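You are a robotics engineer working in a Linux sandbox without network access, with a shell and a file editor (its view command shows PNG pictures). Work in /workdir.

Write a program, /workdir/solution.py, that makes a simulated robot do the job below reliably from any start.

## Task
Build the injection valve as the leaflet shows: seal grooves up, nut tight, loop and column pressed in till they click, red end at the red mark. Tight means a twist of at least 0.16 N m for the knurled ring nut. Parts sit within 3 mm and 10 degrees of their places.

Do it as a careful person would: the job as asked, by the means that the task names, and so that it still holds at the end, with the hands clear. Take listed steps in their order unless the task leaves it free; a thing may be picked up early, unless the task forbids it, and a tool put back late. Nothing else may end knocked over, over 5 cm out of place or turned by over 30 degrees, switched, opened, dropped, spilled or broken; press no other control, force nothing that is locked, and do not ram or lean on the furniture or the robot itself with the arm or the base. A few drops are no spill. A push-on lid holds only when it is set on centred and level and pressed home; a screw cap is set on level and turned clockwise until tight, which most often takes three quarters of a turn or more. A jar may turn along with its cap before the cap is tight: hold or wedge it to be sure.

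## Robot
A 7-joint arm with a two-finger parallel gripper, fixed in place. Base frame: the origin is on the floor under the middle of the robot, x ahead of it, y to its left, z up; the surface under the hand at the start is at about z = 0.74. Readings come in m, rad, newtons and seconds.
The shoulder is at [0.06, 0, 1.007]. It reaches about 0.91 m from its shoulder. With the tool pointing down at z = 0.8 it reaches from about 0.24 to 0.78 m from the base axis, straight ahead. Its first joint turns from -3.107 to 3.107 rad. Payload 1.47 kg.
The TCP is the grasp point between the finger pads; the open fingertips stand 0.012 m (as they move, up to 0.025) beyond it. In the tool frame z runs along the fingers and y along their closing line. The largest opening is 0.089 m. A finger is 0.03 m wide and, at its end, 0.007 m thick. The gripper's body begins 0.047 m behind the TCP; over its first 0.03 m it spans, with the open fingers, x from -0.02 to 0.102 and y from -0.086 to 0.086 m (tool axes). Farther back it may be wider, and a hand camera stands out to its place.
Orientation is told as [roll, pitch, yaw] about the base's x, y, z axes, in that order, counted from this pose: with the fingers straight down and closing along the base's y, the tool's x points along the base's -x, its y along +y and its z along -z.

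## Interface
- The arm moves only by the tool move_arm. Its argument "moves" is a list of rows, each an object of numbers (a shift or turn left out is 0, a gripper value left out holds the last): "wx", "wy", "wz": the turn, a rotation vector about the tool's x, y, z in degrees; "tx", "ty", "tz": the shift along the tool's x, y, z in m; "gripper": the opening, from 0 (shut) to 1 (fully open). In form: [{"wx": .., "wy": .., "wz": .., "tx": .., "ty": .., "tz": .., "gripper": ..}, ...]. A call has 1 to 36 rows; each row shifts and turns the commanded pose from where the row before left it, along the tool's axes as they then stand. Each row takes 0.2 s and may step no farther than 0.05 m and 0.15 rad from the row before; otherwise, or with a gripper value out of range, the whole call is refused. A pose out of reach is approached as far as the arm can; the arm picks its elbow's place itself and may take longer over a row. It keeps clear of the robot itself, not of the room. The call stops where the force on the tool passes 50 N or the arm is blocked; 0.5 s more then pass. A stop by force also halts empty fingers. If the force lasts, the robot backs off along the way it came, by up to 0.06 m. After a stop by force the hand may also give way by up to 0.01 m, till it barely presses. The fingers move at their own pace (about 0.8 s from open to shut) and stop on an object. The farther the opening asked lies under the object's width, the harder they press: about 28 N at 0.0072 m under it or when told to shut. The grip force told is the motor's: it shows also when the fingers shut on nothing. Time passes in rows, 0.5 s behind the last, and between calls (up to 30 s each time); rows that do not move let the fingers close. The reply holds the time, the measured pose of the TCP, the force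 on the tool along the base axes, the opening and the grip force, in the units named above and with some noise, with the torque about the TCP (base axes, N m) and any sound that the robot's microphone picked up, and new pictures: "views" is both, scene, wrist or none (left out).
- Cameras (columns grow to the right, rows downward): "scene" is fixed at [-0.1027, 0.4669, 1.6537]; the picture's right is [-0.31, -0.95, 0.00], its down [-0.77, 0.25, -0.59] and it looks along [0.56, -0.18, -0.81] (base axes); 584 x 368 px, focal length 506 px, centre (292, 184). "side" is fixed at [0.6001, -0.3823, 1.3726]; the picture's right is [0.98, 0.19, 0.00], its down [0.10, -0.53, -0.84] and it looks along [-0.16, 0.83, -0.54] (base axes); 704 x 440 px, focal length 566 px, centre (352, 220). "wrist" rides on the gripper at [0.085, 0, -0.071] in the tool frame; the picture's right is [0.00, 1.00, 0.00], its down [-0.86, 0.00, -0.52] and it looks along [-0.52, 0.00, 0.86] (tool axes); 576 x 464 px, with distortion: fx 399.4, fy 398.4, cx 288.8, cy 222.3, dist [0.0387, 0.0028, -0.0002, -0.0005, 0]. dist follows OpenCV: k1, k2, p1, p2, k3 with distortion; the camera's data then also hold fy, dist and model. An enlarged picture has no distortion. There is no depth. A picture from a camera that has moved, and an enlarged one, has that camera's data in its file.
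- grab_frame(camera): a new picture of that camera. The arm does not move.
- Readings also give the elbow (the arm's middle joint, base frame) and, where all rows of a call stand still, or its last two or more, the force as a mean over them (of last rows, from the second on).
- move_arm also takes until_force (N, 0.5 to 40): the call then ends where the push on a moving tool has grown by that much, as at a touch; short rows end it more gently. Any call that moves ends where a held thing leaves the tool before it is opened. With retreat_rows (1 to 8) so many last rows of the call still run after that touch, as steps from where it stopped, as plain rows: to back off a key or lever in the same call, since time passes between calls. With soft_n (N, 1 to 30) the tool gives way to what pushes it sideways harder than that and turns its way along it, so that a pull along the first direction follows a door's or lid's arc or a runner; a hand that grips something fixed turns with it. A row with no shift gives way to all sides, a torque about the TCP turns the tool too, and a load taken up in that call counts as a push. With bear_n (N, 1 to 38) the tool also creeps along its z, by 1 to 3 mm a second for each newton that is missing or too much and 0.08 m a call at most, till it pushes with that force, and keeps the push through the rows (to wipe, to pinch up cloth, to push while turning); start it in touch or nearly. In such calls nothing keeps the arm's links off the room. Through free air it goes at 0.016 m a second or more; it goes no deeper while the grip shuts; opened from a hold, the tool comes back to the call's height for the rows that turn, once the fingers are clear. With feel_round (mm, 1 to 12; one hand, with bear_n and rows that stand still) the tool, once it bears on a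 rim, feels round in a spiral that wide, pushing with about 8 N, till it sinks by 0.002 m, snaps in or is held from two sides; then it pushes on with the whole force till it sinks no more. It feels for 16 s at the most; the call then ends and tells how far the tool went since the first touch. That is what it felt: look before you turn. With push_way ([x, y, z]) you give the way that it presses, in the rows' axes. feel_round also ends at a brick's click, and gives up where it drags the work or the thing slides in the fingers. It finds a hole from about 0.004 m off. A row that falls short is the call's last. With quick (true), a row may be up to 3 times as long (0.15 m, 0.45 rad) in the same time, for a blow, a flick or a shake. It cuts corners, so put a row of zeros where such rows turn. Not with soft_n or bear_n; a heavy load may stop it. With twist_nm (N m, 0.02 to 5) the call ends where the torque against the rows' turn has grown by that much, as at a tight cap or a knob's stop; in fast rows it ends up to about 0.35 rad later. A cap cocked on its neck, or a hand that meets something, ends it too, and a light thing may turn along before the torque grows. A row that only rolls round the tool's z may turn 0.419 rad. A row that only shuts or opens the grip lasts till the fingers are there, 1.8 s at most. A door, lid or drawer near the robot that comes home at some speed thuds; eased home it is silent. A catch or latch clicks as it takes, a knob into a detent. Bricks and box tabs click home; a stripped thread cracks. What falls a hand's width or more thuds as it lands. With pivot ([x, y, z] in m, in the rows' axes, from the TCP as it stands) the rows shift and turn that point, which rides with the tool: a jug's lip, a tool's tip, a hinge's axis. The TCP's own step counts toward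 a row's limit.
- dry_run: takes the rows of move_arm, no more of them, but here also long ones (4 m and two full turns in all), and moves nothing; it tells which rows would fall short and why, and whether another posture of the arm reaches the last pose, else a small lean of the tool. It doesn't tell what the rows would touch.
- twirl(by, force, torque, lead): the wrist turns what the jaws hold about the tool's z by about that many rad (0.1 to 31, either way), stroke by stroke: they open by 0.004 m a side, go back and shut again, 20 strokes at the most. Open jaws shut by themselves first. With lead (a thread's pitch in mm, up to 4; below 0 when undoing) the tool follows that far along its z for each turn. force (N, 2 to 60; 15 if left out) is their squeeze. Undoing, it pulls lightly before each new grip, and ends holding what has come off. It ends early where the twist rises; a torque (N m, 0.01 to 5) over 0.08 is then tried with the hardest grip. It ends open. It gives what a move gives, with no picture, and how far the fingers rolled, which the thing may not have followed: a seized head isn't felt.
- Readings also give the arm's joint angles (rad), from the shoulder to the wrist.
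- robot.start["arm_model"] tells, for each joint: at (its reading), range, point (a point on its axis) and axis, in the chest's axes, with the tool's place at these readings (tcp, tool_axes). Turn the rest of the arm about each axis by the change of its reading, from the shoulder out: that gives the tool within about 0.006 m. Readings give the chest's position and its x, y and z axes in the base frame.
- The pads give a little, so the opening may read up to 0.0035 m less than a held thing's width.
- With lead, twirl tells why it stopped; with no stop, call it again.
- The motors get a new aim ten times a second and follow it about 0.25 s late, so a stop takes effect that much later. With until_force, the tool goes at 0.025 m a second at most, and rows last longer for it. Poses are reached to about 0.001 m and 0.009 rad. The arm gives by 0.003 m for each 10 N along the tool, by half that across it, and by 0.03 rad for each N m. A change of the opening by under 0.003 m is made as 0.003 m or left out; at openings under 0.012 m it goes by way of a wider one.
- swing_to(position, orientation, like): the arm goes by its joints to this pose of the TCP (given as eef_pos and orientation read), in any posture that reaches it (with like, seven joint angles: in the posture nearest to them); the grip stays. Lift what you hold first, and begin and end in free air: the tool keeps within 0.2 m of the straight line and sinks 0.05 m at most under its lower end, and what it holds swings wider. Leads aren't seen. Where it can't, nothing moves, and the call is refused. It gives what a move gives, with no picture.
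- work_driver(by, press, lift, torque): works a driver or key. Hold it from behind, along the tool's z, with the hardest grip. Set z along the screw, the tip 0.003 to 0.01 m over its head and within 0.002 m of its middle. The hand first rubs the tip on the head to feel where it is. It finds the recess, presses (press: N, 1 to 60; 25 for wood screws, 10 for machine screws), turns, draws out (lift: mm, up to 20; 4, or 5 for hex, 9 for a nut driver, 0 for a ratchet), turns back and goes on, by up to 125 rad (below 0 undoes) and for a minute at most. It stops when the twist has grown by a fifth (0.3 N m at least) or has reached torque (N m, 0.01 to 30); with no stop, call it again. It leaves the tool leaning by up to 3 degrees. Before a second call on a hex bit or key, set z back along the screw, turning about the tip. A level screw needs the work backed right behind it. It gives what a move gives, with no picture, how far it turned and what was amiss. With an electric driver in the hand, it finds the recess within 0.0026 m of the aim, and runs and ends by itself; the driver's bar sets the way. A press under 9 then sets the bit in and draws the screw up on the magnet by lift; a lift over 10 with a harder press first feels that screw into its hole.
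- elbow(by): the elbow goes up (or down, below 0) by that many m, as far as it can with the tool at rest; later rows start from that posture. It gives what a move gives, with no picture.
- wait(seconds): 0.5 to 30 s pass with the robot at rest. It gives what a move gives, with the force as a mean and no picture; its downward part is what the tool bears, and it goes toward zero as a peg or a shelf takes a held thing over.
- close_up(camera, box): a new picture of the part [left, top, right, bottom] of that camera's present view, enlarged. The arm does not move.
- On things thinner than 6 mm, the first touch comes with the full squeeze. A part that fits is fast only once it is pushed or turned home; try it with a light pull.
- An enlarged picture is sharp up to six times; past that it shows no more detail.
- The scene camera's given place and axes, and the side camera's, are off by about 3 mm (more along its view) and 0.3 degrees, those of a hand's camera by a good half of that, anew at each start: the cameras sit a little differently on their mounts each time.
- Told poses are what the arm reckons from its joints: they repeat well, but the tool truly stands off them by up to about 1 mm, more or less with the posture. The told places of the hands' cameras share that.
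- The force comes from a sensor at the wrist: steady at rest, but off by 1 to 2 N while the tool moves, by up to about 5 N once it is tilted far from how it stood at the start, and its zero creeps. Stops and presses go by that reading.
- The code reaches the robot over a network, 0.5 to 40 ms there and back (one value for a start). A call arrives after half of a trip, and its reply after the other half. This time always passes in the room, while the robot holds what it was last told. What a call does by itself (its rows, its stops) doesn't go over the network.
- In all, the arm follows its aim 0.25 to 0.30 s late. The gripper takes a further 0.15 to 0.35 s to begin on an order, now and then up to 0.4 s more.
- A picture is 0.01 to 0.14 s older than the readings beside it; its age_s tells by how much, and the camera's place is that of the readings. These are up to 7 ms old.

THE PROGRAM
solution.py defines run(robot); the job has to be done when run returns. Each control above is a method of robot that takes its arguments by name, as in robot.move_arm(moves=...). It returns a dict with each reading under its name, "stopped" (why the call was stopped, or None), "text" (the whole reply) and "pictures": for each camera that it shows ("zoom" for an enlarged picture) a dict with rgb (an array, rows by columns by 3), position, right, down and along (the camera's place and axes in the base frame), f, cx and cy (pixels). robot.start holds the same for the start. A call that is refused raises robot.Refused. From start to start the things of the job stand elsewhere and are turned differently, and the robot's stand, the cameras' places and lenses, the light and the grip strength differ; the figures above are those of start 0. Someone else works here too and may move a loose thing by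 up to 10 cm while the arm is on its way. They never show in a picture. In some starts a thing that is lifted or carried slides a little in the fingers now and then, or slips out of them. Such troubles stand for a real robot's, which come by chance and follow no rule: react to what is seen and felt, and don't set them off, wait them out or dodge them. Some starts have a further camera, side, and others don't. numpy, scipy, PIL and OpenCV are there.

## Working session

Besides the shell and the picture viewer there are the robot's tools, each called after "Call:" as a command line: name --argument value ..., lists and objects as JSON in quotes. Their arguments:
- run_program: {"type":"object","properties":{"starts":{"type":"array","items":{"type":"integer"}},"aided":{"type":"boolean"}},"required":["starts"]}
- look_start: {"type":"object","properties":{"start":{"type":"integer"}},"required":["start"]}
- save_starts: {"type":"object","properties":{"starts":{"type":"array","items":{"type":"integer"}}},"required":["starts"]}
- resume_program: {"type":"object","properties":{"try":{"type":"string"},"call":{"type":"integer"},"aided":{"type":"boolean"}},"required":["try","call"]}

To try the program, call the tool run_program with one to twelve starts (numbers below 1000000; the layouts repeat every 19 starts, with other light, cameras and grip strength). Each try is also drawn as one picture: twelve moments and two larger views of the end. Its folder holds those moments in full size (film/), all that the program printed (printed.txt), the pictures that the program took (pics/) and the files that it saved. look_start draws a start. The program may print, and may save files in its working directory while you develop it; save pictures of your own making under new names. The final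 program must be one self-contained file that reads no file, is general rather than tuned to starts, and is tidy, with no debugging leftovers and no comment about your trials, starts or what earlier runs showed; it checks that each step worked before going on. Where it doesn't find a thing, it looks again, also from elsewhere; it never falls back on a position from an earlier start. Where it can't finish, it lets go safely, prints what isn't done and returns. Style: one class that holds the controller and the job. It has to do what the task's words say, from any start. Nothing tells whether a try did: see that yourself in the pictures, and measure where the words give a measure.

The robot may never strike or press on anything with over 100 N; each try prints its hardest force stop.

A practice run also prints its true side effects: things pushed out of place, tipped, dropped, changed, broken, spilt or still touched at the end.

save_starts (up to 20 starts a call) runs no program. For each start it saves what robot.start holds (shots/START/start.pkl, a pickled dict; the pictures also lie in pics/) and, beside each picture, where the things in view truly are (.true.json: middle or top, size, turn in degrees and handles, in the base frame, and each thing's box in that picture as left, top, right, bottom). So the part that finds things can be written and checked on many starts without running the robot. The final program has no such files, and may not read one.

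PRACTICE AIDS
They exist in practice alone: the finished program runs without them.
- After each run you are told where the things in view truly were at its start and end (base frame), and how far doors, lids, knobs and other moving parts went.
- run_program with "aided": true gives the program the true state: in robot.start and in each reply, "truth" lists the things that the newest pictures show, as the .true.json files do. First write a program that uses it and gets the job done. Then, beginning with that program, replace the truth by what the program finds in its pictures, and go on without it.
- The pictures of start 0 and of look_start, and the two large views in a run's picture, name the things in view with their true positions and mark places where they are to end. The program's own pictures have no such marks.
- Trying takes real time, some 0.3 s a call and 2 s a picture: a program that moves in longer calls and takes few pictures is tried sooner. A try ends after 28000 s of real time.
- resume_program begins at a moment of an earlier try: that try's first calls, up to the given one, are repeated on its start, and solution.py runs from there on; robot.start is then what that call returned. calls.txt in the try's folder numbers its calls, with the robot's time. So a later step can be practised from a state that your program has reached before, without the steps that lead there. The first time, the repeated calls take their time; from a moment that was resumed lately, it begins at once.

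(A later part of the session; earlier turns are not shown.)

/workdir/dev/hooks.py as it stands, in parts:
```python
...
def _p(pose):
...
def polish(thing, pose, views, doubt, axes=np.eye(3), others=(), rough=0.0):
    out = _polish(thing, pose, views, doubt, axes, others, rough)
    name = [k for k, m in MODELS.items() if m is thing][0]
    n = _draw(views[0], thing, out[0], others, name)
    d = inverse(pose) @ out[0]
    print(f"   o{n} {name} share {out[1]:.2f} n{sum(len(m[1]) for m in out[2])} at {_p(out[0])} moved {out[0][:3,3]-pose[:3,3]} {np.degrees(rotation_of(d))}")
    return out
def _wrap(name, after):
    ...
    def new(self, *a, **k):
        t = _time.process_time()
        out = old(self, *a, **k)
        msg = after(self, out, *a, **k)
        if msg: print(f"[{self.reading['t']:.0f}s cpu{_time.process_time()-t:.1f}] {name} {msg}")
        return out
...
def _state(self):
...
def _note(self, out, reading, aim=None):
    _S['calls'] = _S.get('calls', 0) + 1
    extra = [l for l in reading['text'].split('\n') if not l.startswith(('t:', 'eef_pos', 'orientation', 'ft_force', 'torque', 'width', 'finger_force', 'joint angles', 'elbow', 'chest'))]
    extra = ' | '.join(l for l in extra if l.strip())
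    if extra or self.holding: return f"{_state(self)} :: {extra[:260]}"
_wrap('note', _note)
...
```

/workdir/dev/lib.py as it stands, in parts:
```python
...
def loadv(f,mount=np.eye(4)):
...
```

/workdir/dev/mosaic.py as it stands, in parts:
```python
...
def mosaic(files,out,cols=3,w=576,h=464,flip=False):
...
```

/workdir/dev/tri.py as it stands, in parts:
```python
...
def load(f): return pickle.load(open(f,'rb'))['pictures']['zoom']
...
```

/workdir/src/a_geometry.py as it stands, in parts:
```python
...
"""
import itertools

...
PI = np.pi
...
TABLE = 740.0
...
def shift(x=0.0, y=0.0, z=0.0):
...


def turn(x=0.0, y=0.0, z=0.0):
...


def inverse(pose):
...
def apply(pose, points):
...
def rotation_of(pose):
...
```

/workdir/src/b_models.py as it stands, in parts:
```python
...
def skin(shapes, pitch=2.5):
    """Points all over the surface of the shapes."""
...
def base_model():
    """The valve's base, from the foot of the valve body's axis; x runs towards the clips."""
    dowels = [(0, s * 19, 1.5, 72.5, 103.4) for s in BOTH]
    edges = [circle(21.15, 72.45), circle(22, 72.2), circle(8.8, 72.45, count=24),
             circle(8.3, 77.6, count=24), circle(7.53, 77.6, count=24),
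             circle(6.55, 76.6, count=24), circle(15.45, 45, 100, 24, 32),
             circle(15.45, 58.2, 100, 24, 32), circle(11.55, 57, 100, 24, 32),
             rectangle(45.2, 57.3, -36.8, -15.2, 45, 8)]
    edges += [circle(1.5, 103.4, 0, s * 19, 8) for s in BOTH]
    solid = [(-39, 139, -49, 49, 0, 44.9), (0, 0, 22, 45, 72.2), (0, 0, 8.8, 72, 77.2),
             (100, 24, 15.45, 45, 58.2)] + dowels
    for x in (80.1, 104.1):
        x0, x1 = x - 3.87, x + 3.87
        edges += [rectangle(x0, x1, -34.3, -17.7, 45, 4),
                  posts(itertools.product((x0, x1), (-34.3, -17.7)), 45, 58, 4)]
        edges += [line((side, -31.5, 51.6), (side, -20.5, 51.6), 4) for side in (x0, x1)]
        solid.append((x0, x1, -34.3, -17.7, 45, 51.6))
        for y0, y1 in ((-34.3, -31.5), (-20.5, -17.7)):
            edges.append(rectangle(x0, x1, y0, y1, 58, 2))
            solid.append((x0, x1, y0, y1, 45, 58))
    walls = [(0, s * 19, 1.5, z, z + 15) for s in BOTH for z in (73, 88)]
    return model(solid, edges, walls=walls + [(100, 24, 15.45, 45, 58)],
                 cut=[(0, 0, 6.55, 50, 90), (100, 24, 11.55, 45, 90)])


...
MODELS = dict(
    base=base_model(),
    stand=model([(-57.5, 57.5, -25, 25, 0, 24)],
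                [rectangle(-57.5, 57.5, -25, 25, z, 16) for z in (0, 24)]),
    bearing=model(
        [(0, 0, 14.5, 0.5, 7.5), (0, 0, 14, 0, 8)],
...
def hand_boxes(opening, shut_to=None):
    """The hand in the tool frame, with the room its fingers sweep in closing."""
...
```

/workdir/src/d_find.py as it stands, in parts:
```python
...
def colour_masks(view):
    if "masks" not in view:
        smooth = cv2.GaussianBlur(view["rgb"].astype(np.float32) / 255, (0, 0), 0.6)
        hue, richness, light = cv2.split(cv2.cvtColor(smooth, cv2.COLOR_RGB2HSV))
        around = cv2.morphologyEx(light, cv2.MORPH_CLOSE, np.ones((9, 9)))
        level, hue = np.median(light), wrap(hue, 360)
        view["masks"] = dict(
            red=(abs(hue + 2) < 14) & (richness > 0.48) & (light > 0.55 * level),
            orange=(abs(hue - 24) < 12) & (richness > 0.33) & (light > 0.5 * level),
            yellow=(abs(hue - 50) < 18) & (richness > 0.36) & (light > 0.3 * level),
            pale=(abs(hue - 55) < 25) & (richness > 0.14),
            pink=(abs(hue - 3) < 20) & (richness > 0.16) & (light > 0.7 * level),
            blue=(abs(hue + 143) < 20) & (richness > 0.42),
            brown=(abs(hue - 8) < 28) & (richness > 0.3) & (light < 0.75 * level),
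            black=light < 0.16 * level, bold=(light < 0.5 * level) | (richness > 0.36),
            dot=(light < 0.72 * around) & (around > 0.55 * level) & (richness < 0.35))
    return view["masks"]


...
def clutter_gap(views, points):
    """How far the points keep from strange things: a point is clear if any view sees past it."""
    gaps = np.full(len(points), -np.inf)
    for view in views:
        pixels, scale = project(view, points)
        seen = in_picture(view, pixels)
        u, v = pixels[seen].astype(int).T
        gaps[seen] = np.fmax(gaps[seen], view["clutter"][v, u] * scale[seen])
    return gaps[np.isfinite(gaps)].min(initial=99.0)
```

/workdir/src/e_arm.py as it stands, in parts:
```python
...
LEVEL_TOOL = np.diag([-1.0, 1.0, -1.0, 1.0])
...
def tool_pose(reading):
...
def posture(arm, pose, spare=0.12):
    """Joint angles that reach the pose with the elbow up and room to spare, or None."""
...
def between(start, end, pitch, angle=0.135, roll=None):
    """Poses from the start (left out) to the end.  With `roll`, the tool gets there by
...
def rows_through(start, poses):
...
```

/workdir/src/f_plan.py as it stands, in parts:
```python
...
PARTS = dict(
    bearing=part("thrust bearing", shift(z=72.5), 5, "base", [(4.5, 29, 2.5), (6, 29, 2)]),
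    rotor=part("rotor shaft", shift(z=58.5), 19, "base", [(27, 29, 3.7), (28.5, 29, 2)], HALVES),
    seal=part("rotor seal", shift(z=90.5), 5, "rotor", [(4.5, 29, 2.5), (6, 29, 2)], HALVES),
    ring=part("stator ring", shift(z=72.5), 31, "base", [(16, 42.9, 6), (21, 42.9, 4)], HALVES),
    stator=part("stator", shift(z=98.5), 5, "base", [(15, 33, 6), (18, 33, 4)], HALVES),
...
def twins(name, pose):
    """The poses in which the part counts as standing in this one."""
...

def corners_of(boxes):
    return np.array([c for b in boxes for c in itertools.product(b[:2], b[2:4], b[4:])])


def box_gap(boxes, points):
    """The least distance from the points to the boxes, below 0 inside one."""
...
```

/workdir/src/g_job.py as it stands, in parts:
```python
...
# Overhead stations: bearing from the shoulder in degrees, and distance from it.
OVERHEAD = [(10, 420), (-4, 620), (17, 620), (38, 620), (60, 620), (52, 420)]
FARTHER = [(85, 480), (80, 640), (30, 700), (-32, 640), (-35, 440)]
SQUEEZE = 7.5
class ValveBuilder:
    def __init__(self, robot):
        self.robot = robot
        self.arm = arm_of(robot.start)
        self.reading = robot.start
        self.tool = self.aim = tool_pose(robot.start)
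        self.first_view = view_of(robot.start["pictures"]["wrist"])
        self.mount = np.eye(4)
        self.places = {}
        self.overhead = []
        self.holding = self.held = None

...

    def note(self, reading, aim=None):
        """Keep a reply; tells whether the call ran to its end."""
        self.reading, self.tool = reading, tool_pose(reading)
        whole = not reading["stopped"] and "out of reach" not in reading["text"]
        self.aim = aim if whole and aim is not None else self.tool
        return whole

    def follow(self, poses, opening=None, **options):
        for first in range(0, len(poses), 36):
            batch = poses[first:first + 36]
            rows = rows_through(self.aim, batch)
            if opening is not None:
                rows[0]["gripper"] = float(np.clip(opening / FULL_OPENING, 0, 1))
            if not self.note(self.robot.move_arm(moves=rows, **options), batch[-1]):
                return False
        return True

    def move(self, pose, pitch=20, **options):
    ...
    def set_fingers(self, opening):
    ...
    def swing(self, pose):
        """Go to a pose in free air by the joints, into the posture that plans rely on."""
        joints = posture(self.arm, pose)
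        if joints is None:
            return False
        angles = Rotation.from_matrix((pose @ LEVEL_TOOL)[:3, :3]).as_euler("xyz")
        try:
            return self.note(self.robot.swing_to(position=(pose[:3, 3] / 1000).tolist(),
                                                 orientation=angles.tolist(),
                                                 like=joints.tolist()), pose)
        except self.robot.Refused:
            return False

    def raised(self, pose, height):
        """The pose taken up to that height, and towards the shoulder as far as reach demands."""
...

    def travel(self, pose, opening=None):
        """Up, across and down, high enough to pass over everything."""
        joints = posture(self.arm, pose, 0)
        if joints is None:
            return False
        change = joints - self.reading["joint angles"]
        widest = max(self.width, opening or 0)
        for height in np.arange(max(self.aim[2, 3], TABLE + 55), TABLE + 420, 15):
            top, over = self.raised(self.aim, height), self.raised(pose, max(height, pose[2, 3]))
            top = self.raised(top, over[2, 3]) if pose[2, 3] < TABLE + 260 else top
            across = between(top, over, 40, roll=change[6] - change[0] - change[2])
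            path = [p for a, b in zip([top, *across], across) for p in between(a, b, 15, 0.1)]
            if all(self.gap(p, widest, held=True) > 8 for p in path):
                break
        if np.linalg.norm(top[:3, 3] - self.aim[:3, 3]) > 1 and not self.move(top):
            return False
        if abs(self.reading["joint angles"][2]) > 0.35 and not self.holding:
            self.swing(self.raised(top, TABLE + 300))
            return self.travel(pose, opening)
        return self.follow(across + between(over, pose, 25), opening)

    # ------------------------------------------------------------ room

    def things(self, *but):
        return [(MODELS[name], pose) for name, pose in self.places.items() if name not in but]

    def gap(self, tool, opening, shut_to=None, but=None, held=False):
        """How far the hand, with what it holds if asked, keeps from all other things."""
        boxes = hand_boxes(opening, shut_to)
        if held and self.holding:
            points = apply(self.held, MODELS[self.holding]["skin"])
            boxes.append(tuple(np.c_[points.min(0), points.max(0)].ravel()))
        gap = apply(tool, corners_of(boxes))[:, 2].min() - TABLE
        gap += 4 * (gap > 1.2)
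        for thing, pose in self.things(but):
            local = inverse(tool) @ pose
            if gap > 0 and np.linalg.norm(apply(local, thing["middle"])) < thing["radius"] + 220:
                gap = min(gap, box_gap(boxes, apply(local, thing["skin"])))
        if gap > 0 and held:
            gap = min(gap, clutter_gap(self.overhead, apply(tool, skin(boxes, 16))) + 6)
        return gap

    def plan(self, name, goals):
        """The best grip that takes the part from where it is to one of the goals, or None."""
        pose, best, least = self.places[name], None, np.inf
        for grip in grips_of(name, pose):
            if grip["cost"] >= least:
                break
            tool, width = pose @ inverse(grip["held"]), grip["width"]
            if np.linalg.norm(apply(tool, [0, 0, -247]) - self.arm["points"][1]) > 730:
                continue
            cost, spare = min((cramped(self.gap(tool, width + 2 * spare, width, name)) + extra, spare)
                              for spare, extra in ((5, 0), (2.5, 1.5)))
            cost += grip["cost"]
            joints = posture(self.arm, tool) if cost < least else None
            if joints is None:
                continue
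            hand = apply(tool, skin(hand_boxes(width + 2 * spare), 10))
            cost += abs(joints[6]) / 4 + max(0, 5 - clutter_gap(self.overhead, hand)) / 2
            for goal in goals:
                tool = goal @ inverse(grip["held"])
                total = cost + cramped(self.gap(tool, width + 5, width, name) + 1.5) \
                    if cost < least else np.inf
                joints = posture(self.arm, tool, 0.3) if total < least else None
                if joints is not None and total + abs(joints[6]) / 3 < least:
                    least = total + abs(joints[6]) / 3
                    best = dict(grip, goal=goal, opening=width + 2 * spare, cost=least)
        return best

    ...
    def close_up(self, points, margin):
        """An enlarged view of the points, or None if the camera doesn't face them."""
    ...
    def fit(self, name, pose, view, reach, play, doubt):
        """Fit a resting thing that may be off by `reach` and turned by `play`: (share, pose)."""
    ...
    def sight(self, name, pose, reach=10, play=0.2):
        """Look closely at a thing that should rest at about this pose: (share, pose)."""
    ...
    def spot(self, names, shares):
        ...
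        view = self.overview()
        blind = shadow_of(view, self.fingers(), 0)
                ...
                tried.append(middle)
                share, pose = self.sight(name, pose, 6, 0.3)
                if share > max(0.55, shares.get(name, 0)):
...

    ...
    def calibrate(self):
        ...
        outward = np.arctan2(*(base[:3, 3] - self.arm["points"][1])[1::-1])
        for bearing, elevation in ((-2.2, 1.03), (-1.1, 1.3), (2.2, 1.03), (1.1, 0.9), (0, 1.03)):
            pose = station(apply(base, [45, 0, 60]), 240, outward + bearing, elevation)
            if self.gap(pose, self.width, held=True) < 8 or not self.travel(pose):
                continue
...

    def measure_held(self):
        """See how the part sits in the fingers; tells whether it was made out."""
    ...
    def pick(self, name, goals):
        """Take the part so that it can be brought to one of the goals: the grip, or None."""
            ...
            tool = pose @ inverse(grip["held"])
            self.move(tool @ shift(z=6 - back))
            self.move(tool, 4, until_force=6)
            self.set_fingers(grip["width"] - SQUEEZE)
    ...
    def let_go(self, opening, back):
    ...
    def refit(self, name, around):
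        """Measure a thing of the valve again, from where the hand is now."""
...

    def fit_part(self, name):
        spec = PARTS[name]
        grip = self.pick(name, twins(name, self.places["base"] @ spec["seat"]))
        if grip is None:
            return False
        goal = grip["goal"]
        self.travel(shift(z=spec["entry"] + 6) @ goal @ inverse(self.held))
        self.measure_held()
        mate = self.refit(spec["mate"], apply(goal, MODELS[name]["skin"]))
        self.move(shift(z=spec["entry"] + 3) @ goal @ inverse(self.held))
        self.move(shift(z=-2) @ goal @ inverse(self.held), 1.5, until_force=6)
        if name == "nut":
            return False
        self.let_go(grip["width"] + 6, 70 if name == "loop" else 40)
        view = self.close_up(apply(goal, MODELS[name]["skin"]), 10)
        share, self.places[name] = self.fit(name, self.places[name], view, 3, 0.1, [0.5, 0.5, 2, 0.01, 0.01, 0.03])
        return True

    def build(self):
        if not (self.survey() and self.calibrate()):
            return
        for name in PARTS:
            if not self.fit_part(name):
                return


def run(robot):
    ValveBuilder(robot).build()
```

```bash
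cd /workdir && sed -e "s/joints allow a turn about the tool's z of: \[[^]]*\]//" -e 's/mean force: [^|]*|//' -e 's/ cpu0.0//' runs/012_start0/printed.txt | grep -v ':: *$' | cut -c1-230 | head -95
```

```text
   o1 bearing share 0.94 n180 at [413.  308.  739.5] y-0.0 t0.0 moved [-0.04  0.29 -0.46] [-0. -0. -0.]
   o2 ring share 0.75 n165 at [355.3 366.9 739.8] y174.8 t0.0 moved [-0.08  0.09 -0.16] [ 0.  0. -0.]
   o3 nut share 0.99 n203 at [503.  158.6 740. ] y0.0 t0.0 moved [0.02 0.03 0.03] [-0.  0.  0.]
   o4 column share 0.84 n106 at [639.8 265.8 747. ] y143.9 t90.0 moved [0.02 0.01 0.01] [-0.    0.06  0.  ]
   o5 rotor share 0.75 n147 at [524.  471.2 739.7] y-119.6 t0.0 moved [-0.04  0.25 -0.33] [-0.   -0.   -1.14]
   o6 rotor share 0.30 n54 at [479.2 421.1 740. ] y13.9 t0.0 moved [-0.02  0.13 -0.  ] [-0.  -0.  -0.1]
   o7 stator share 0.37 n84 at [468.8 436.4 739.8] y1.4 t0.0 moved [-0.23  0.56 -0.21] [-0.    0.   -1.22]
   o8 vial share 0.80 n183 at [618.4 475.4 739.7] y0.0 t0.0 moved [-0.05  0.25 -0.31] [0. 0. 0.]
   o9 base share 0.70 n308 at [394.5 471.5 739.7] y-45.1 t0.0 moved [ 0.05  0.33 -0.35] [ 0.    0.   -0.27]
   o10 stand share 0.93 n89 at [450.2 616.6 739.5] y-21.9 t0.0 moved [ 0.9   2.06 -0.49] [ 0.   -0.    2.91]
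   o11 rotor share 0.64 n106 at [522.9 472.3 740. ] y-119.7 t0.0 moved [ 0.03 -0.15 -0.02] [-0.    0.   -1.23]
   o12 rotor share 0.33 n63 at [418.8 311.9 740. ] y67.1 t0.0 moved [-0.44  0.21 -0.03] [-0.    0.   -0.75]
   o13 seal share 0.98 n132 at [304.8 607.  739.6] y69.3 t0.0 moved [-0.26  0.29 -0.44] [-0.    0.   -0.59]
   o14 ring share 0.75 n167 at [354.5 368.3 739.8] y-1.3 t0.0 moved [-0.17 -0.02 -0.25] [-0.   -0.    0.13]
   o15 base share 0.80 n317 at [393.2 471.9 739.6] y-45.1 t0.0 moved [ 0.32  0.16 -0.45] [ 0.    0.   -0.27]
   o16 rotor share 0.73 n138 at [521.6 472.7 739.9] y-119.7 t0.0 moved [ 0.16 -0.14 -0.11] [ 0.    0.   -1.21]
   o17 rotor share 0.35 n66 at [408.9 319.8 740. ] y138.3 t0.0 moved [-0.19 -0.2  -0.04] [-0.   -0.   -0.34]
   o18 ring share 0.75 n167 at [353.2 368.6 740. ] y16.3 t0.0 moved [-0.01 -0.09  0.04] [-0.  0. -0.]
   o19 stator share 0.90 n236 at [299.2 426.8 739.8] y131.9 t0.0 moved [-0.1  -0.   -0.19] [ 0.   -0.   -0.74]
   o20 base share 0.75 n362 at [393.5 471.8 740. ] y-45.1 t0.0 moved [0.19 0.16 0.02] [ 0.    0.   -0.23]
   o21 rotor share 0.78 n148 at [522.2 472.7 739.7] y60.3 t0.0 moved [ 0.25  0.12 -0.27] [ 0.    0.   -0.73]
   o22 rotor share 0.00 n0 at [491.8 425.1 740. ] y48.7 t0.0 moved [0. 0. 0.] [ 0.  0. -0.]
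   o23 ring share 0.97 n187 at [353.7 368.4 740.2] y87.3 t0.0 moved [-0.1   0.06  0.22] [-0.   -0.   -0.04]
[20s cpu7.2] survey bearing [413.  308.  739.5] y-0.0 t0.0
ring [353.7 368.4 740.2] y87.3 t0.0
nut [503.  158.6 740. ] y0.0 t0.0
column [639.8 265.8 747. ] y143.9 t90.0
rotor [522.2 472.7 739.7] y60.3 t0.0
vial [618.4 475.4 739.7] y0.0 t0.0
base [393.2 471.9 739.6] y-45.1 t0.0
stand [450.2 616.6 739.5] y-21.9 t0.0
seal [304.8 607.  739.6] y69.3 t0.0
stator [299.2 426.8 739.8] y131.9 t0.0
loop [474.3 606.9 756.5] y-21.9 t0.0
[26s] travel True j[ 0.71  0.29  0.28  1.81 -0.39  0.97  1.32]
   o24 base share 0.76 n339 at [394.8 469.8 739.3] y-45.2 t0.0 moved [-0.01 -0.07 -0.27] [ 0.   -0.   -0.03]
   o25 base share 0.77 n343 at [394.9 469.7 739.2] y-45.2 t0.1 moved [ 0.1  -0.06 -0.09] [ 0.04 -0.12  0.01]
[36s cpu0.3] travel True j[ 0.33  0.36  0.7   1.76 -0.25  1.11 -2.05]
   o26 base share 0.86 n412 at [391.5 468.5 738.4] y-45.2 t0.0 moved [ 0.66  0.03 -1.13] [-0.    0.   -0.09]
   o27 base share 0.86 n411 at [391.  468.5 738.9] y-45.2 t0.2 moved [-0.48  0.01  0.51] [-0.13  0.19  0.07]
[36s cpu0.8] calibrate True mount [ 0.94  0.97 -0.22] [-4.11 -0.71 -0.67] base [392.8 469.2 740. ] y-45.1 t0.0
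[36s cpu4.4] plan bearing cost 3.1 open 39 held [-0.8 -0.  28.7] y15.1 t8.0 j [ 0.73  0.29  0.    2.37 -0.18  0.36  0.63]
[55s] travel True j[ 0.9   0.19 -0.15  2.39 -0.08  0.45  0.56]
[55s cpu0.8] travel True j[ 0.9   0.19 -0.15  2.39 -0.08  0.45  0.56]
   o28 bearing share 0.95 n182 at [410.8 307.1 739.8] y-0.0 t0.0 moved [ 0.13 -0.    0.21] [-0.  0. -0.]
[70s cpu0.2] travel True j[ 0.96  0.38 -0.01  1.93  0.03  0.69 -0.12]
   o29 bearing share 0.90 n170 at [393.1 470.1 823.4] y44.6 t0.7 moved [0.18 0.11 0.03] [ 0.47  0.32 -0.36]
[70s cpu0.1] measure_held True held [-0.6  0.1 29.3] y15.5 t8.3
   o30 base share 0.85 n95 at [393.1 469.4 740. ] y-45.2 t0.0 moved [0.27 0.12 0.05] [-0.    0.   -0.01]
   o31 bearing share 0.89 n149 at [393.1 470.1 812.9] y45.0 t0.1 moved [-0.06 -0.02 -0.02] [0.02 0.18 0.  ]
[76s cpu5.8] fit_part === bearing True [-0.4  0.9 72.9] y90.1 t0.1
[76s cpu14.2] plan rotor cost 3.6 open 39 held [-7.9 -0.  50.1] y-61.0 t16.0 j [ 0.85  0.72  0.    1.59 -0.34  0.67  1.09]
[99s cpu0.2] travel True j[ 1.05  0.66 -0.22  1.62 -0.12  0.69  0.96]
   o32 rotor share 0.88 n163 at [521.7 470.1 739.8] y60.1 t0.0 moved [-0.05 -0.06  0.07] [0.   0.   0.95]
[115s cpu0.3] travel True j[ 0.91  0.28  0.02  2.05  0.2   0.56 -0.54]
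   o33 rotor share 0.93 n173 at [392.2 469.1 824.2] y134.9 t0.6 moved [-0.05  0.09  0.08] [ 0.33 -0.09 -0.  ]
[115s cpu0.1] measure_held True held [-8.2 -0.1 49.7] y-60.8 t16.3
   o34 base share 0.91 n109 at [393.2 469.9 740. ] y-45.2 t0.0 moved [0.41 0.61 0.01] [-0.    0.   -0.05]
   o35 rotor share 0.89 n163 at [392.7 469.3 798.8] y134.8 t0.1 moved [-0.15 -0.22 -0.42] [ 0.21 -0.05  0.36]
[123s cpu15.3] fit_part === rotor True [-0.1 -0.1 58.8] y180.0 t0.1
[123s cpu1.2] plan seal cost 1.5 open 39 held [ 0.  -0.  28.7] y-75.0 t0.0 j [1.19 0.87 0.   1.34 0.   0.93 1.29]
[134s cpu0.4] travel True j[ 1.19  0.81 -0.01  1.34  0.    0.99  1.29]
   o36 seal share 0.99 n133 at [303.8 605.1 739.6] y69.2 t0.0 moved [-0.09 -0.01  0.01] [0.   0.   1.04]
[150s cpu0.4] travel True j[ 0.87  0.44  0.1   1.74 -0.05  0.96 -0.05]
   o37 seal share 0.88 n117 at [390.8 469.8 840.2] y135.0 t0.2 moved [-0.07 -0.11  0.08] [0.28 0.1  0.22]
[150s cpu0.1] measure_held True held [ 1.3 -0.  28.4] y-75.3 t0.3
   o38 rotor share 0.95 n78 at [392.9 469.5 798.8] y134.8 t0.1 moved [ 0.21  0.25 -0.02] [0. 0. 0.]
[153s] note F[0.8 0.  0.3] T[0.02, 0.12, 0.0] w28.9 part [-2.   0.2 97. ] y-179.9 t0.1 ::  | stopped in row 5: the force on the tool changed by as much as was asked; the commanded pose now lies on the row's line, as far along as t
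   o39 seal share 0.35 n47 at [388.8 469.  836.4] y135.0 t0.1 moved [-0.03 -0.17 -0.53] [0.   0.05 0.61]
[156s cpu2.5] fit_part === seal True [-2.7 -3.1 96.5] y-179.8 t0.1
[156s cpu0.5] plan ring cost 0.3 open 53 held [ 0.   0.  33.6] y-75.0 t0.0 j [0.9  0.33 0.   2.24 0.   0.57 0.68]
[164s cpu0.2] travel True j[ 0.88  0.25  0.02  2.23 -0.01  0.66  0.69]
   o40 ring share 0.93 n202 at [353.3 366.4 740.4] y87.4 t0.0 moved [0.1  0.04 0.22] [0.   0.   1.22]
[174s] note F[ 0.8 -0.1  0.2] T[0.01, 0.12, 0.0] w35.9 part [  45.4 -100.3  238.5] y132.7 t0.5 ::  | heard: thud | stopped in row 12: the held thing left the tool; the commanded pose is now the measured one
[174s cpu0.2] travel False j[ 0.85 -0.04  0.05  1.95  0.    1.22  0.68]
   o41 ring share 0.04 n6 at [353.4 366.2 978.6] y87.5 t0.5 moved [-0.27 -0.12  0.17] [-0.02 -0.01 -0.  ]
   o42 ring share 0.10 n13 at [352.5 366.1 988.8] y87.6 t0.6 moved [1.13 0.35 0.62] [-0.11 -0.05  0.04]
   o43 ring share 0.09 n12 at [355.3 366.6 988.8] y87.3 t5.5 moved [0.46 0.1  0.41] [ 0.6   0.16 -0.28]
   o44 ring share 0.07 n11 at [350.4 365.6 987. ] y87.7 t6.2 moved [-0.42 -0.1  -0.02] [0.8  0.23 0.06]
   o45 ring share 0.07 n11 at [358.6 367.3 988.4] y87.8 t11.8 moved [0.33 0.01 0.08] [ 0.03  0.02 -0.01]
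   o46 ring share 0.08 n15 at [355.3 366.7 979.3] y87.9 t12.3 moved [ 0.14  0.1  -0.2 ] [1.15 0.35 0.04]
   o47 ring share 0.09 n14 at [362.2 368.2 986.9] y88.4 t21.7 moved [ 0.6   0.15 -0.06] [-1.2  -0.18 -0.14]
   o48 ring share 0.06 n12 at [358.3 367.3 981.2] y88.4 t20.3 moved [-0.04  0.02 -0.17] [ 0.63  0.16 -0.  ]
[174s cpu0.3] measure_held False held [-0.3 -0.1 24.2] y-75.3 t0.1
   o49 base share 0.81 n64 at [392.9 469.7 740. ] y-45.2 t0.0 moved [0.1  0.43 0.01] [-0.    0.   -0.01]
   o50 ring share 0.29 n42 at [394.1 472.7 811.9] y134.4 t0.0 moved [-0.03 -0.01 -0.8 ] [0.1  0.02 0.23]
[185s cpu1.6] fit_part === ring True [-1.6  3.4 71.9] y179.6 t0.0
[185s cpu0.4] plan stator cost 0.4 open 43 held [-0.  -0.  33.5] y-75.0 t0.0 j [ 1.06  0.38  0.    2.17 -0.    0.6   0.07]
[193s cpu0.2] travel True j[ 0.91  0.3   0.15  2.15 -0.07  0.69  0.12]
   o51 stator share 0.95 n236 at [299.2 424.8 740.1] y132.0 t0.0 moved [0.18 0.24 0.33] [ 0.   -0.    1.22]
[208s cpu0.3] travel True j[ 0.83  0.43  0.15  1.71 -0.07  1.   -0.04]
   o52 stator share 0.92 n199 at [392.8 470.1 850.2] y135.0 t0.2 moved [ 0.01  0.05 -0.22] [0.26 0.08 0.12]
[208s cpu0.1] measure_held True held [-1.  -0.  35.3] y-75.3 t0.3
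   o53 base share 0.93 n39 at [393.1 469.6 739.9] y-45.2 t0.0 moved [ 0.27  0.33 -0.02] [-0.    0.   -0.02]
[211s] note F[0.7 0.3 0.4] T[0.03, 0.05, 0.0] w32.4 part [ -0.6   0.7 104.6] y-179.9 t0.2 ::  | stopped in row 6: the force on the tool changed by as much as was asked; the commanded pose now lies on the row's line, as far along a
```

View /workdir/runs/012_start0/film.png

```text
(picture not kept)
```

```bash
cd /workdir && grep -n -A8 "o40 ring" runs/012_start0/printed.txt | cut -c1-170; python3 - <<'E'
import sys; sys.path.insert(0,'/workdir/dev')
from lib import *
S=pickle.load(open('runs/012_start0/state_bearing.pkl','rb'))
fs=[f for f in sorted(glob.glob('runs/012_start0/pics/*_wrist.png'))][1:7]
ims=[]
for f,v in zip(fs,S['overhead']):
    im=loadv(f)['rgb'][:,:,::-1].copy(); c=v['clutter']
    im[c<0]=im[c<0]//2+np.array([0,0,127],np.uint8); im[np.isnan(c)]//=3; ims.append(im)
mosaic(ims,'m.png',3,500,403)
E
```

```text
115:   o40 ring share 0.93 n202 at [353.3 366.4 740.4] y87.4 t0.0 moved [0.1  0.04 0.22] [0.   0.   1.22]
116-[165s cpu0.0] note F[ 0.8  0.3 -0.4] T[-0.03, 0.11, 0.0] w52.6 tool [352.7 365.2 804. ] y12.2 t0.0 :: joints allow a turn about the tool's z of: [2.967, -4.363]
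117-[167s cpu0.0] note F[ 0.4 -0.2  0.1] T[0.02, 0.07, 0.0] w52.6 tool [352.5 365.8 774.9] y12.2 t0.0 :: joints allow a turn about the tool's z of: [2.967, -4.363]
118-[169s cpu0.0] note F[ 0.4 -0.1  0.2] T[0.01, 0.06, 0.0] w42.5 tool [352.5 365.8 775. ] y12.2 t0.0 :: mean force: [0.41, -0.25, 0.12] | joints allow a turn about the t
119-[171s cpu0.0] note F[ 0.5 -0.1 -0.8] T[0.01, 0.08, -0.01] w42.5 part [  45.5 -101.1   10.2] y132.6 t0.0 :: joints allow a turn about the tool's z of: [2.967, -4.363]
120-[174s cpu0.0] note F[ 0.8 -0.1  0.2] T[0.01, 0.12, 0.0] w35.9 part [  45.4 -100.3  238.5] y132.7 t0.5 :: joints allow a turn about the tool's z of: [2.269, -3.665] | 
121-[174s cpu0.2] travel False j[ 0.85 -0.04  0.05  1.95  0.    1.22  0.68]
122-   o41 ring share 0.04 n6 at [353.4 366.2 978.6] y87.5 t0.5 moved [-0.27 -0.12  0.17] [-0.02 -0.01 -0.  ]
123-   o42 ring share 0.10 n13 at [352.5 366.1 988.8] y87.6 t0.6 moved [1.13 0.35 0.62] [-0.11 -0.05  0.04]
```

View /workdir/m.png

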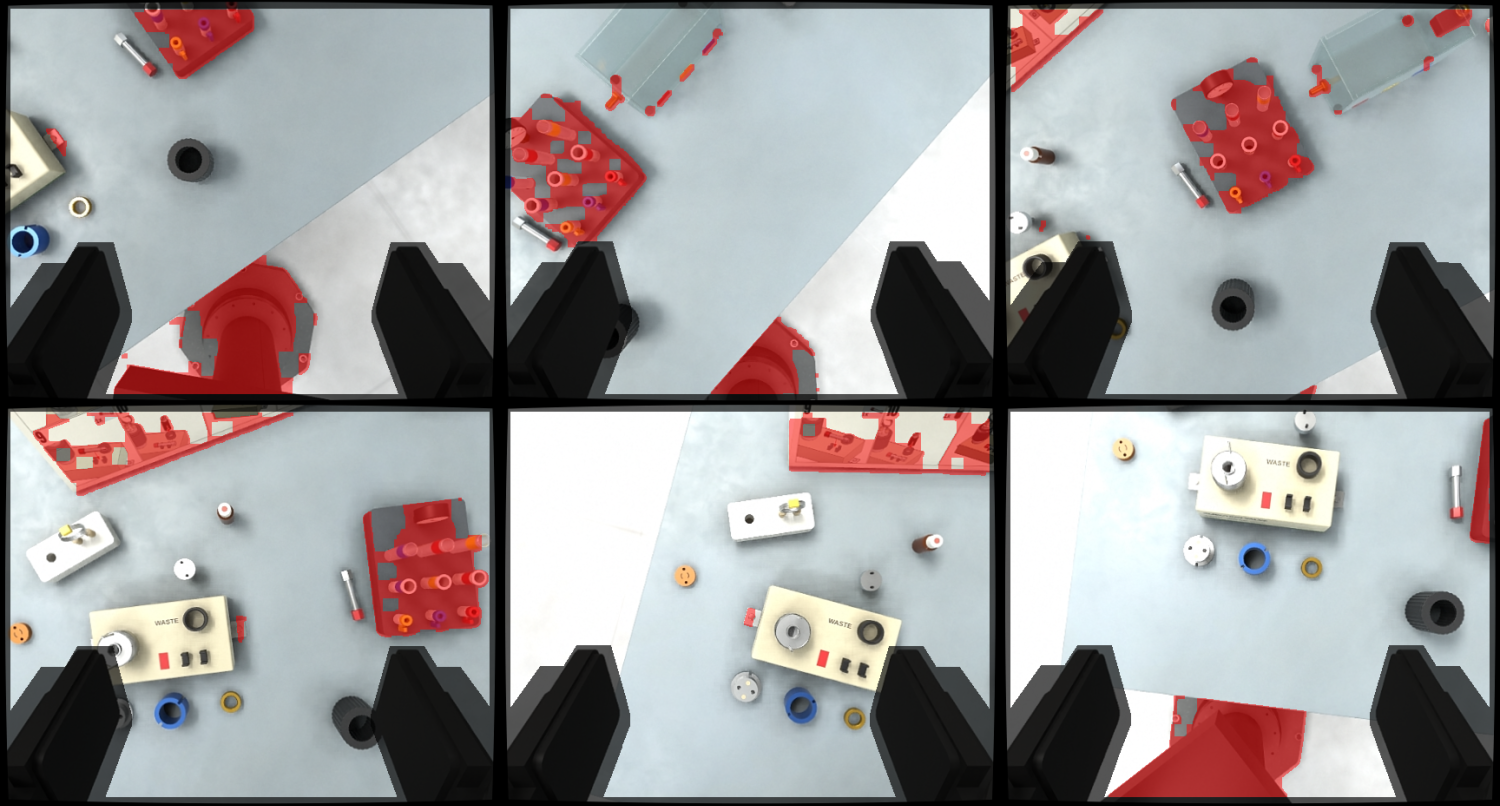

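```bash
cd /workdir && python3 - <<'E'
import re
def sub(f,a,b):
    s=open(f).read(); assert a in s,(f,a); open(f,'w').write(s.replace(a,b))
sub('src/d_find.py','(light < 0.5 * level) |','(light < 0.62 * level) |')
sub('src/d_find.py','''    """How far the points keep from strange things: a point is clear if any view sees past it."""
    gaps = np.full(len(points), -np.inf)
''','''    """How far the points keep from strange things: a point is clear if any view sees past it.
    The higher a point, the less the views from above can say against it."""
    points = points[points[:, 2] < TABLE + 140]
    gaps = np.full(len(points), -np.inf)
''')
sub('src/d_find.py','''    return gaps[np.isfinite(gaps)].min(initial=99.0)''','''    gaps += 0.6 * np.maximum(points[:, 2] - TABLE - 85, 0)
    return gaps[np.isfinite(gaps)].min(initial=99.0)''')
sub('src/b_models.py','(100, 24, 15.45, 45, 58.2)] + dowels','(100, 24, 15.45, 45, 58.2), (-58, 158, -12, 12, 0, 6)] + dowels')
f='src/g_job.py'
sub(f,'OVERHEAD = [(10, 420), (-4, 620), (17, 620), (38, 620), (60, 620), (52, 420)]','OVERHEAD = [(0, 440), (28, 440), (56, 440), (62, 710), (42, 710), (22, 710), (2, 710)]')
sub(f,'FARTHER = [(85, 480), (80, 640), (30, 700), (-32, 640), (-35, 440)]','FARTHER = [(-22, 680), (-35, 440), (30, 560), (85, 440), (85, 680)]')
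sub(f,'''    def note(self, reading, aim=None):
        """Keep a reply; tells whether the call ran to its end."""
        self.reading, self.tool = reading, tool_pose(reading)
        whole = not reading["stopped"] and "out of reach" not in reading["text"]
        self.aim = aim if whole and aim is not None else self.tool
        return whole
''','''    def note(self, reading):
        """Keep a reply; tells whether the call ran to its end."""
        self.reading, self.tool = reading, tool_pose(reading)
        return not reading["stopped"] and "out of reach" not in reading["text"]
''')
s=open(f).read()
s=s.replace('self.tool = self.aim = ','self.tool = ').replace('self.aim','self.tool')
s=s.replace('**options), batch[-1]):','**options)):').replace('like=joints.tolist()), pose)','like=joints.tolist()))')
s=s.replace('rows = rows_through(self.tool, batch)','rows = rows_through(self.tool, batch)')
a=s.index('    def travel('); b=s.index('    # ------------------------------------------------------------ room')
s=s[:a]+'''    def route(self, pose, roll, opening):
        """The way up, across and down that passes over everything, as low as that allows."""
        best, least = None, np.inf
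        for height in np.arange(max(min(self.tool[2, 3], pose[2, 3]), TABLE + 50), TABLE + 520, 15):
            if height / 30 > least:
                break
            top, over = self.raised(self.tool, height), self.raised(pose, height)
            across = between(top, over, 15, 0.1, roll)
            cost = height / 30
            for step in across[::-1]:
                if cost < least:
                    cost = max(cost, height / 30 + 30 * (7 - self.gap(step, opening)),
                               height / 30 + 6 - self.strange_gap(step, opening))
            if cost < least:
                least = cost
                best = (between(self.tool, top, 25) + between(top, over, 40, roll=roll)
                        + between(over, pose, 25))
        return best

    def travel(self, pose, opening=None):
        joints = posture(self.arm, pose, 0)
        if joints is None:
            return False
        if abs(self.reading["joint angles"][2]) > 0.45 and not self.holding:
            self.move(self.raised(self.tool, TABLE + 290), 40)
            self.swing(self.raised(pose, TABLE + 290))
        change = joints - self.reading["joint angles"]
        roll = change[6] - change[0] - change[2] * np.cos(joints[1])
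        return self.follow(self.route(pose, roll, max(self.width, opening or 0)), opening)

    def settle(self, pose):
        """Correct the last fraction of a millimetre."""
        for _ in range(4):
            miss = inverse(pose) @ self.tool
            if np.linalg.norm(miss[:3, 3]) < 0.45 and np.linalg.norm(rotation_of(miss)) < 0.007:
                break
            self.move(pose, 10)

'''+s[b:]
a=s.index('    def gap('); b=s.index('    def plan(')
s=s[:a]+'''    def hand(self, opening, shut_to=None):
        """Boxes round the hand and what it holds."""
        boxes = hand_boxes(opening, shut_to)
        if self.holding:
            points = apply(self.held, MODELS[self.holding]["skin"])
            boxes.append(tuple(np.c_[points.min(0), points.max(0)].ravel()))
        return boxes

    def gap(self, tool, opening, shut_to=None, but=None):
        """How far the hand keeps from the known things; the table is known most surely."""
        boxes = self.hand(opening, shut_to)
        gap = apply(tool, corners_of(boxes))[:, 2].min() - TABLE
        gap += 4 * (gap > 1.2)
        for thing, pose in self.things(but):
            local = inverse(tool) @ pose
            if gap > 0 and np.linalg.norm(apply(local, thing["middle"])) < thing["radius"] + 220:
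                gap = min(gap, box_gap(boxes, apply(local, thing["skin"])))
        return gap

    def strange_gap(self, tool, opening):
        return clutter_gap(self.overhead, apply(tool, box_skin(tuple(self.hand(opening)))))

'''+s[b:]
s=s.replace('''            hand = apply(tool, skin(hand_boxes(width + 2 * spare), 10))
            cost += abs(joints[6]) / 4 + max(0, 5 - clutter_gap(self.overhead, hand)) / 2
''','''            cost += abs(joints[6]) / 4 + max(0, 4 - self.strange_gap(tool, width + 2 * spare)) / 3
''')
s=s.replace('''        for bearing, elevation in ((-2.2, 1.03), (-1.1, 1.3), (2.2, 1.03), (1.1, 0.9), (0, 1.03)):''','''        for bearing, elevation in ((-2.1, 1.03), (-1, 1.35), (0, 1.03), (1, 1.35), (2.1, 1.03)):''')
s=s.replace('self.gap(pose, self.width, held=True) < 8 or not','not')
s=s.replace("self.sight(name, pose, 6, 0.3)","self.sight(name, pose, 6, PI / 2)")
s=s.replace('''            self.move(tool @ shift(z=6 - back))
''','''            self.settle(tool @ shift(z=6 - back))
''')
a=s.index('    def fit_part('); b=s.index('    def build(')
s=s[:a]+'''    def fit_part(self, name):
        spec = PARTS[name]
        grip = self.pick(name, twins(name, self.places["base"] @ spec["seat"]))
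        if grip is None:
            return False
        goal = grip["goal"]
        if not self.travel(shift(z=spec["entry"] + 9) @ goal @ inverse(self.held)):
            return False
        self.measure_held()
        mate = self.refit(spec["mate"], apply(goal, MODELS[name]["skin"]))
        goal = shift(*mate[:2, 3] - self.places[spec["mate"]][:2, 3]) @ goal
        self.settle(shift(z=spec["entry"] + 2) @ goal @ inverse(self.held))
        self.move(shift(z=-2) @ goal @ inverse(self.held), 1.5, until_force=6)
        if name == "nut":
            self.let_go(66, 0)
            self.move(self.places["nut"] @ turn(z=np.arctan2(*(inverse(self.places["nut"]) @ self.tool)[1::-1, 0]) + PI) @ shift(z=46) @ LEVEL_TOOL)
            for _ in range(2):
                self.note(self.robot.twirl(by=9, force=25, torque=0.2, lead=1.5))
                print(self.reading["text"])
        if name == "loop":
            self.move(shift(z=-6) @ goal @ inverse(self.held), 0.5, until_force=25)
        self.let_go(grip["width"] + 6, 70 if name == "loop" else 40)
        view = self.close_up(apply(goal, MODELS[name]["skin"]), 10)
        share, self.places[name] = self.fit(name, self.places[name], view, 3, 0.1, [0.5, 0.5, 2, 0.01, 0.01, 0.03])
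        if name == "column":
            self.set_fingers(0)
            self.move(self.tool @ shift(z=50), 1.5, until_force=30)
            self.move(self.tool @ shift(z=-40))
            self.set_fingers(30)
            view = self.close_up(apply(goal, MODELS[name]["skin"]), 10)
            share, self.places[name] = self.fit(name, self.places[name], view, 3, 0.1, [0.5, 0.5, 2, 0.01, 0.01, 0.03])
        return True

'''+s[b:]
open(f,'w').write(s)
sub('src/f_plan.py','def corners_of(','''@functools.lru_cache(8)
def box_skin(boxes):
    return skin(boxes, 12)


def corners_of(''')
sub('src/a_geometry.py','import itertools','import functools\nimport itertools')
s=open('dev/hooks.py').read()
s=s.replace("'elbow', 'chest'))","'elbow', 'chest', 'joints allow', 'mean force'))").replace("if extra or self.holding: return f\"{_state(self)} :: {extra[:260]}\"","extra = extra.split('; the commanded')[0].replace('the force on the tool changed by as much as was asked', 'FORCE')\n    if extra or self.holding: return f\"{_state(self)} :: {extra[:260]}\"")
s=s.replace("""    print(f"   o{n} {name} share {out[1]:.2f} n{sum(len(m[1]) for m in out[2])} at {_p(out[0])} moved {out[0][:3,3]-pose[:3,3]} {np.degrees(rotation_of(d))}")""","""    print(f"   o{n} {name} {out[1]:.2f} n{sum(len(m[1]) for m in out[2])} {_p(out[0])} d{np.round(out[0][:3,3]-pose[:3,3],1)}")""")
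s=s.replace('''print(f"[{self.reading['t']:.0f}s cpu{_time.process_time()-t:.1f}] {name} {msg}")''','''print(f"[{self.reading['t']:.0f}{' cpu%.0f' % (_time.process_time()-t) if _time.process_time()-t > 1 else ''}] {name.replace('note', '')} {msg}")''')
s+='''
_run = run
def run(robot):
    import contextlib, traceback
    with open('log.txt', 'w') as f, contextlib.redirect_stdout(f):
        try: _run(robot)
        except Exception: traceback.print_exc(file=f); raise
    print(' '.join(l.split('===')[1].split('[')[0].strip() for l in open('log.txt') if '===' in l))
'''
open('dev/hooks.py','w').write(s)
E
dev/build.sh dev/hooks.py
```

```text
(no output)
```

Call:
run_program --starts '[19]' --aided true

```text
start 19: the program ran to its end; ended at 312 s after 194 calls; force stops 0; side effects: none; picture: runs/013_start19/film.png
truly, at the start (base frame, m): thrust bearing middle [0.411, 0.308, 0.744], turned 45.0 degrees; rotor shaft middle [0.521, 0.471, 0.759], turned -120.0 degrees; rotor seal middle [0.303, 0.606, 0.744], turned 69.0 degrees; stator ring middle [0.353, 0.367, 0.753], turned 87.0 degrees; stator middle [0.299, 0.425, 0.751], turned -48.0 degrees; waste vial middle [0.616, 0.475, 0.764], turned -150.0 degrees; knurled ring nut middle [0.501, 0.158, 0.765], turned -86.0 degrees; sample loop middle [0.472, 0.606, 0.788], turned -22.0 degrees; trap column middle [0.638, 0.266, 0.747], turned 54.0 degrees
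truly, at the end (base frame, m): thrust bearing middle [0.393, 0.47, 0.817], turned 60.0 degrees; rotor shaft middle [0.392, 0.47, 0.818], turned 134.0 degrees; rotor seal middle [0.303, 0.608, 0.744], turned 71.0 degrees; stator ring middle [0.392, 0.47, 0.826], turned 135.0 degrees; stator middle [0.392, 0.47, 0.85], turned -45.0 degrees; waste vial middle [0.616, 0.475, 0.764], turned -150.0 degrees; knurled ring nut middle [0.393, 0.47, 0.827], turned 7.0 degrees; sample loop middle [0.392, 0.47, 0.885], turned -45.0 degrees; trap column middle [0.638, 0.266, 0.747], turned 54.0 degrees; valve parts stand middle [0.448, 0.616, 0.752], turned -22.0 degrees; valve leaflet middle [0.738, 0.642, 0.873], turned -31.0 degrees; blue sorbent cartridge middle [0.678, 0.231, 0.777], turned -45.0 degrees; yellow stopcock middle [0.644, 0.197, 0.775], turned -45.0 degrees; blue fraction tube middle [0.709, 0.262, 0.789], turned -45.0 degrees
bearing True rotor True seal True ring True stator True nut True loop True column False
```

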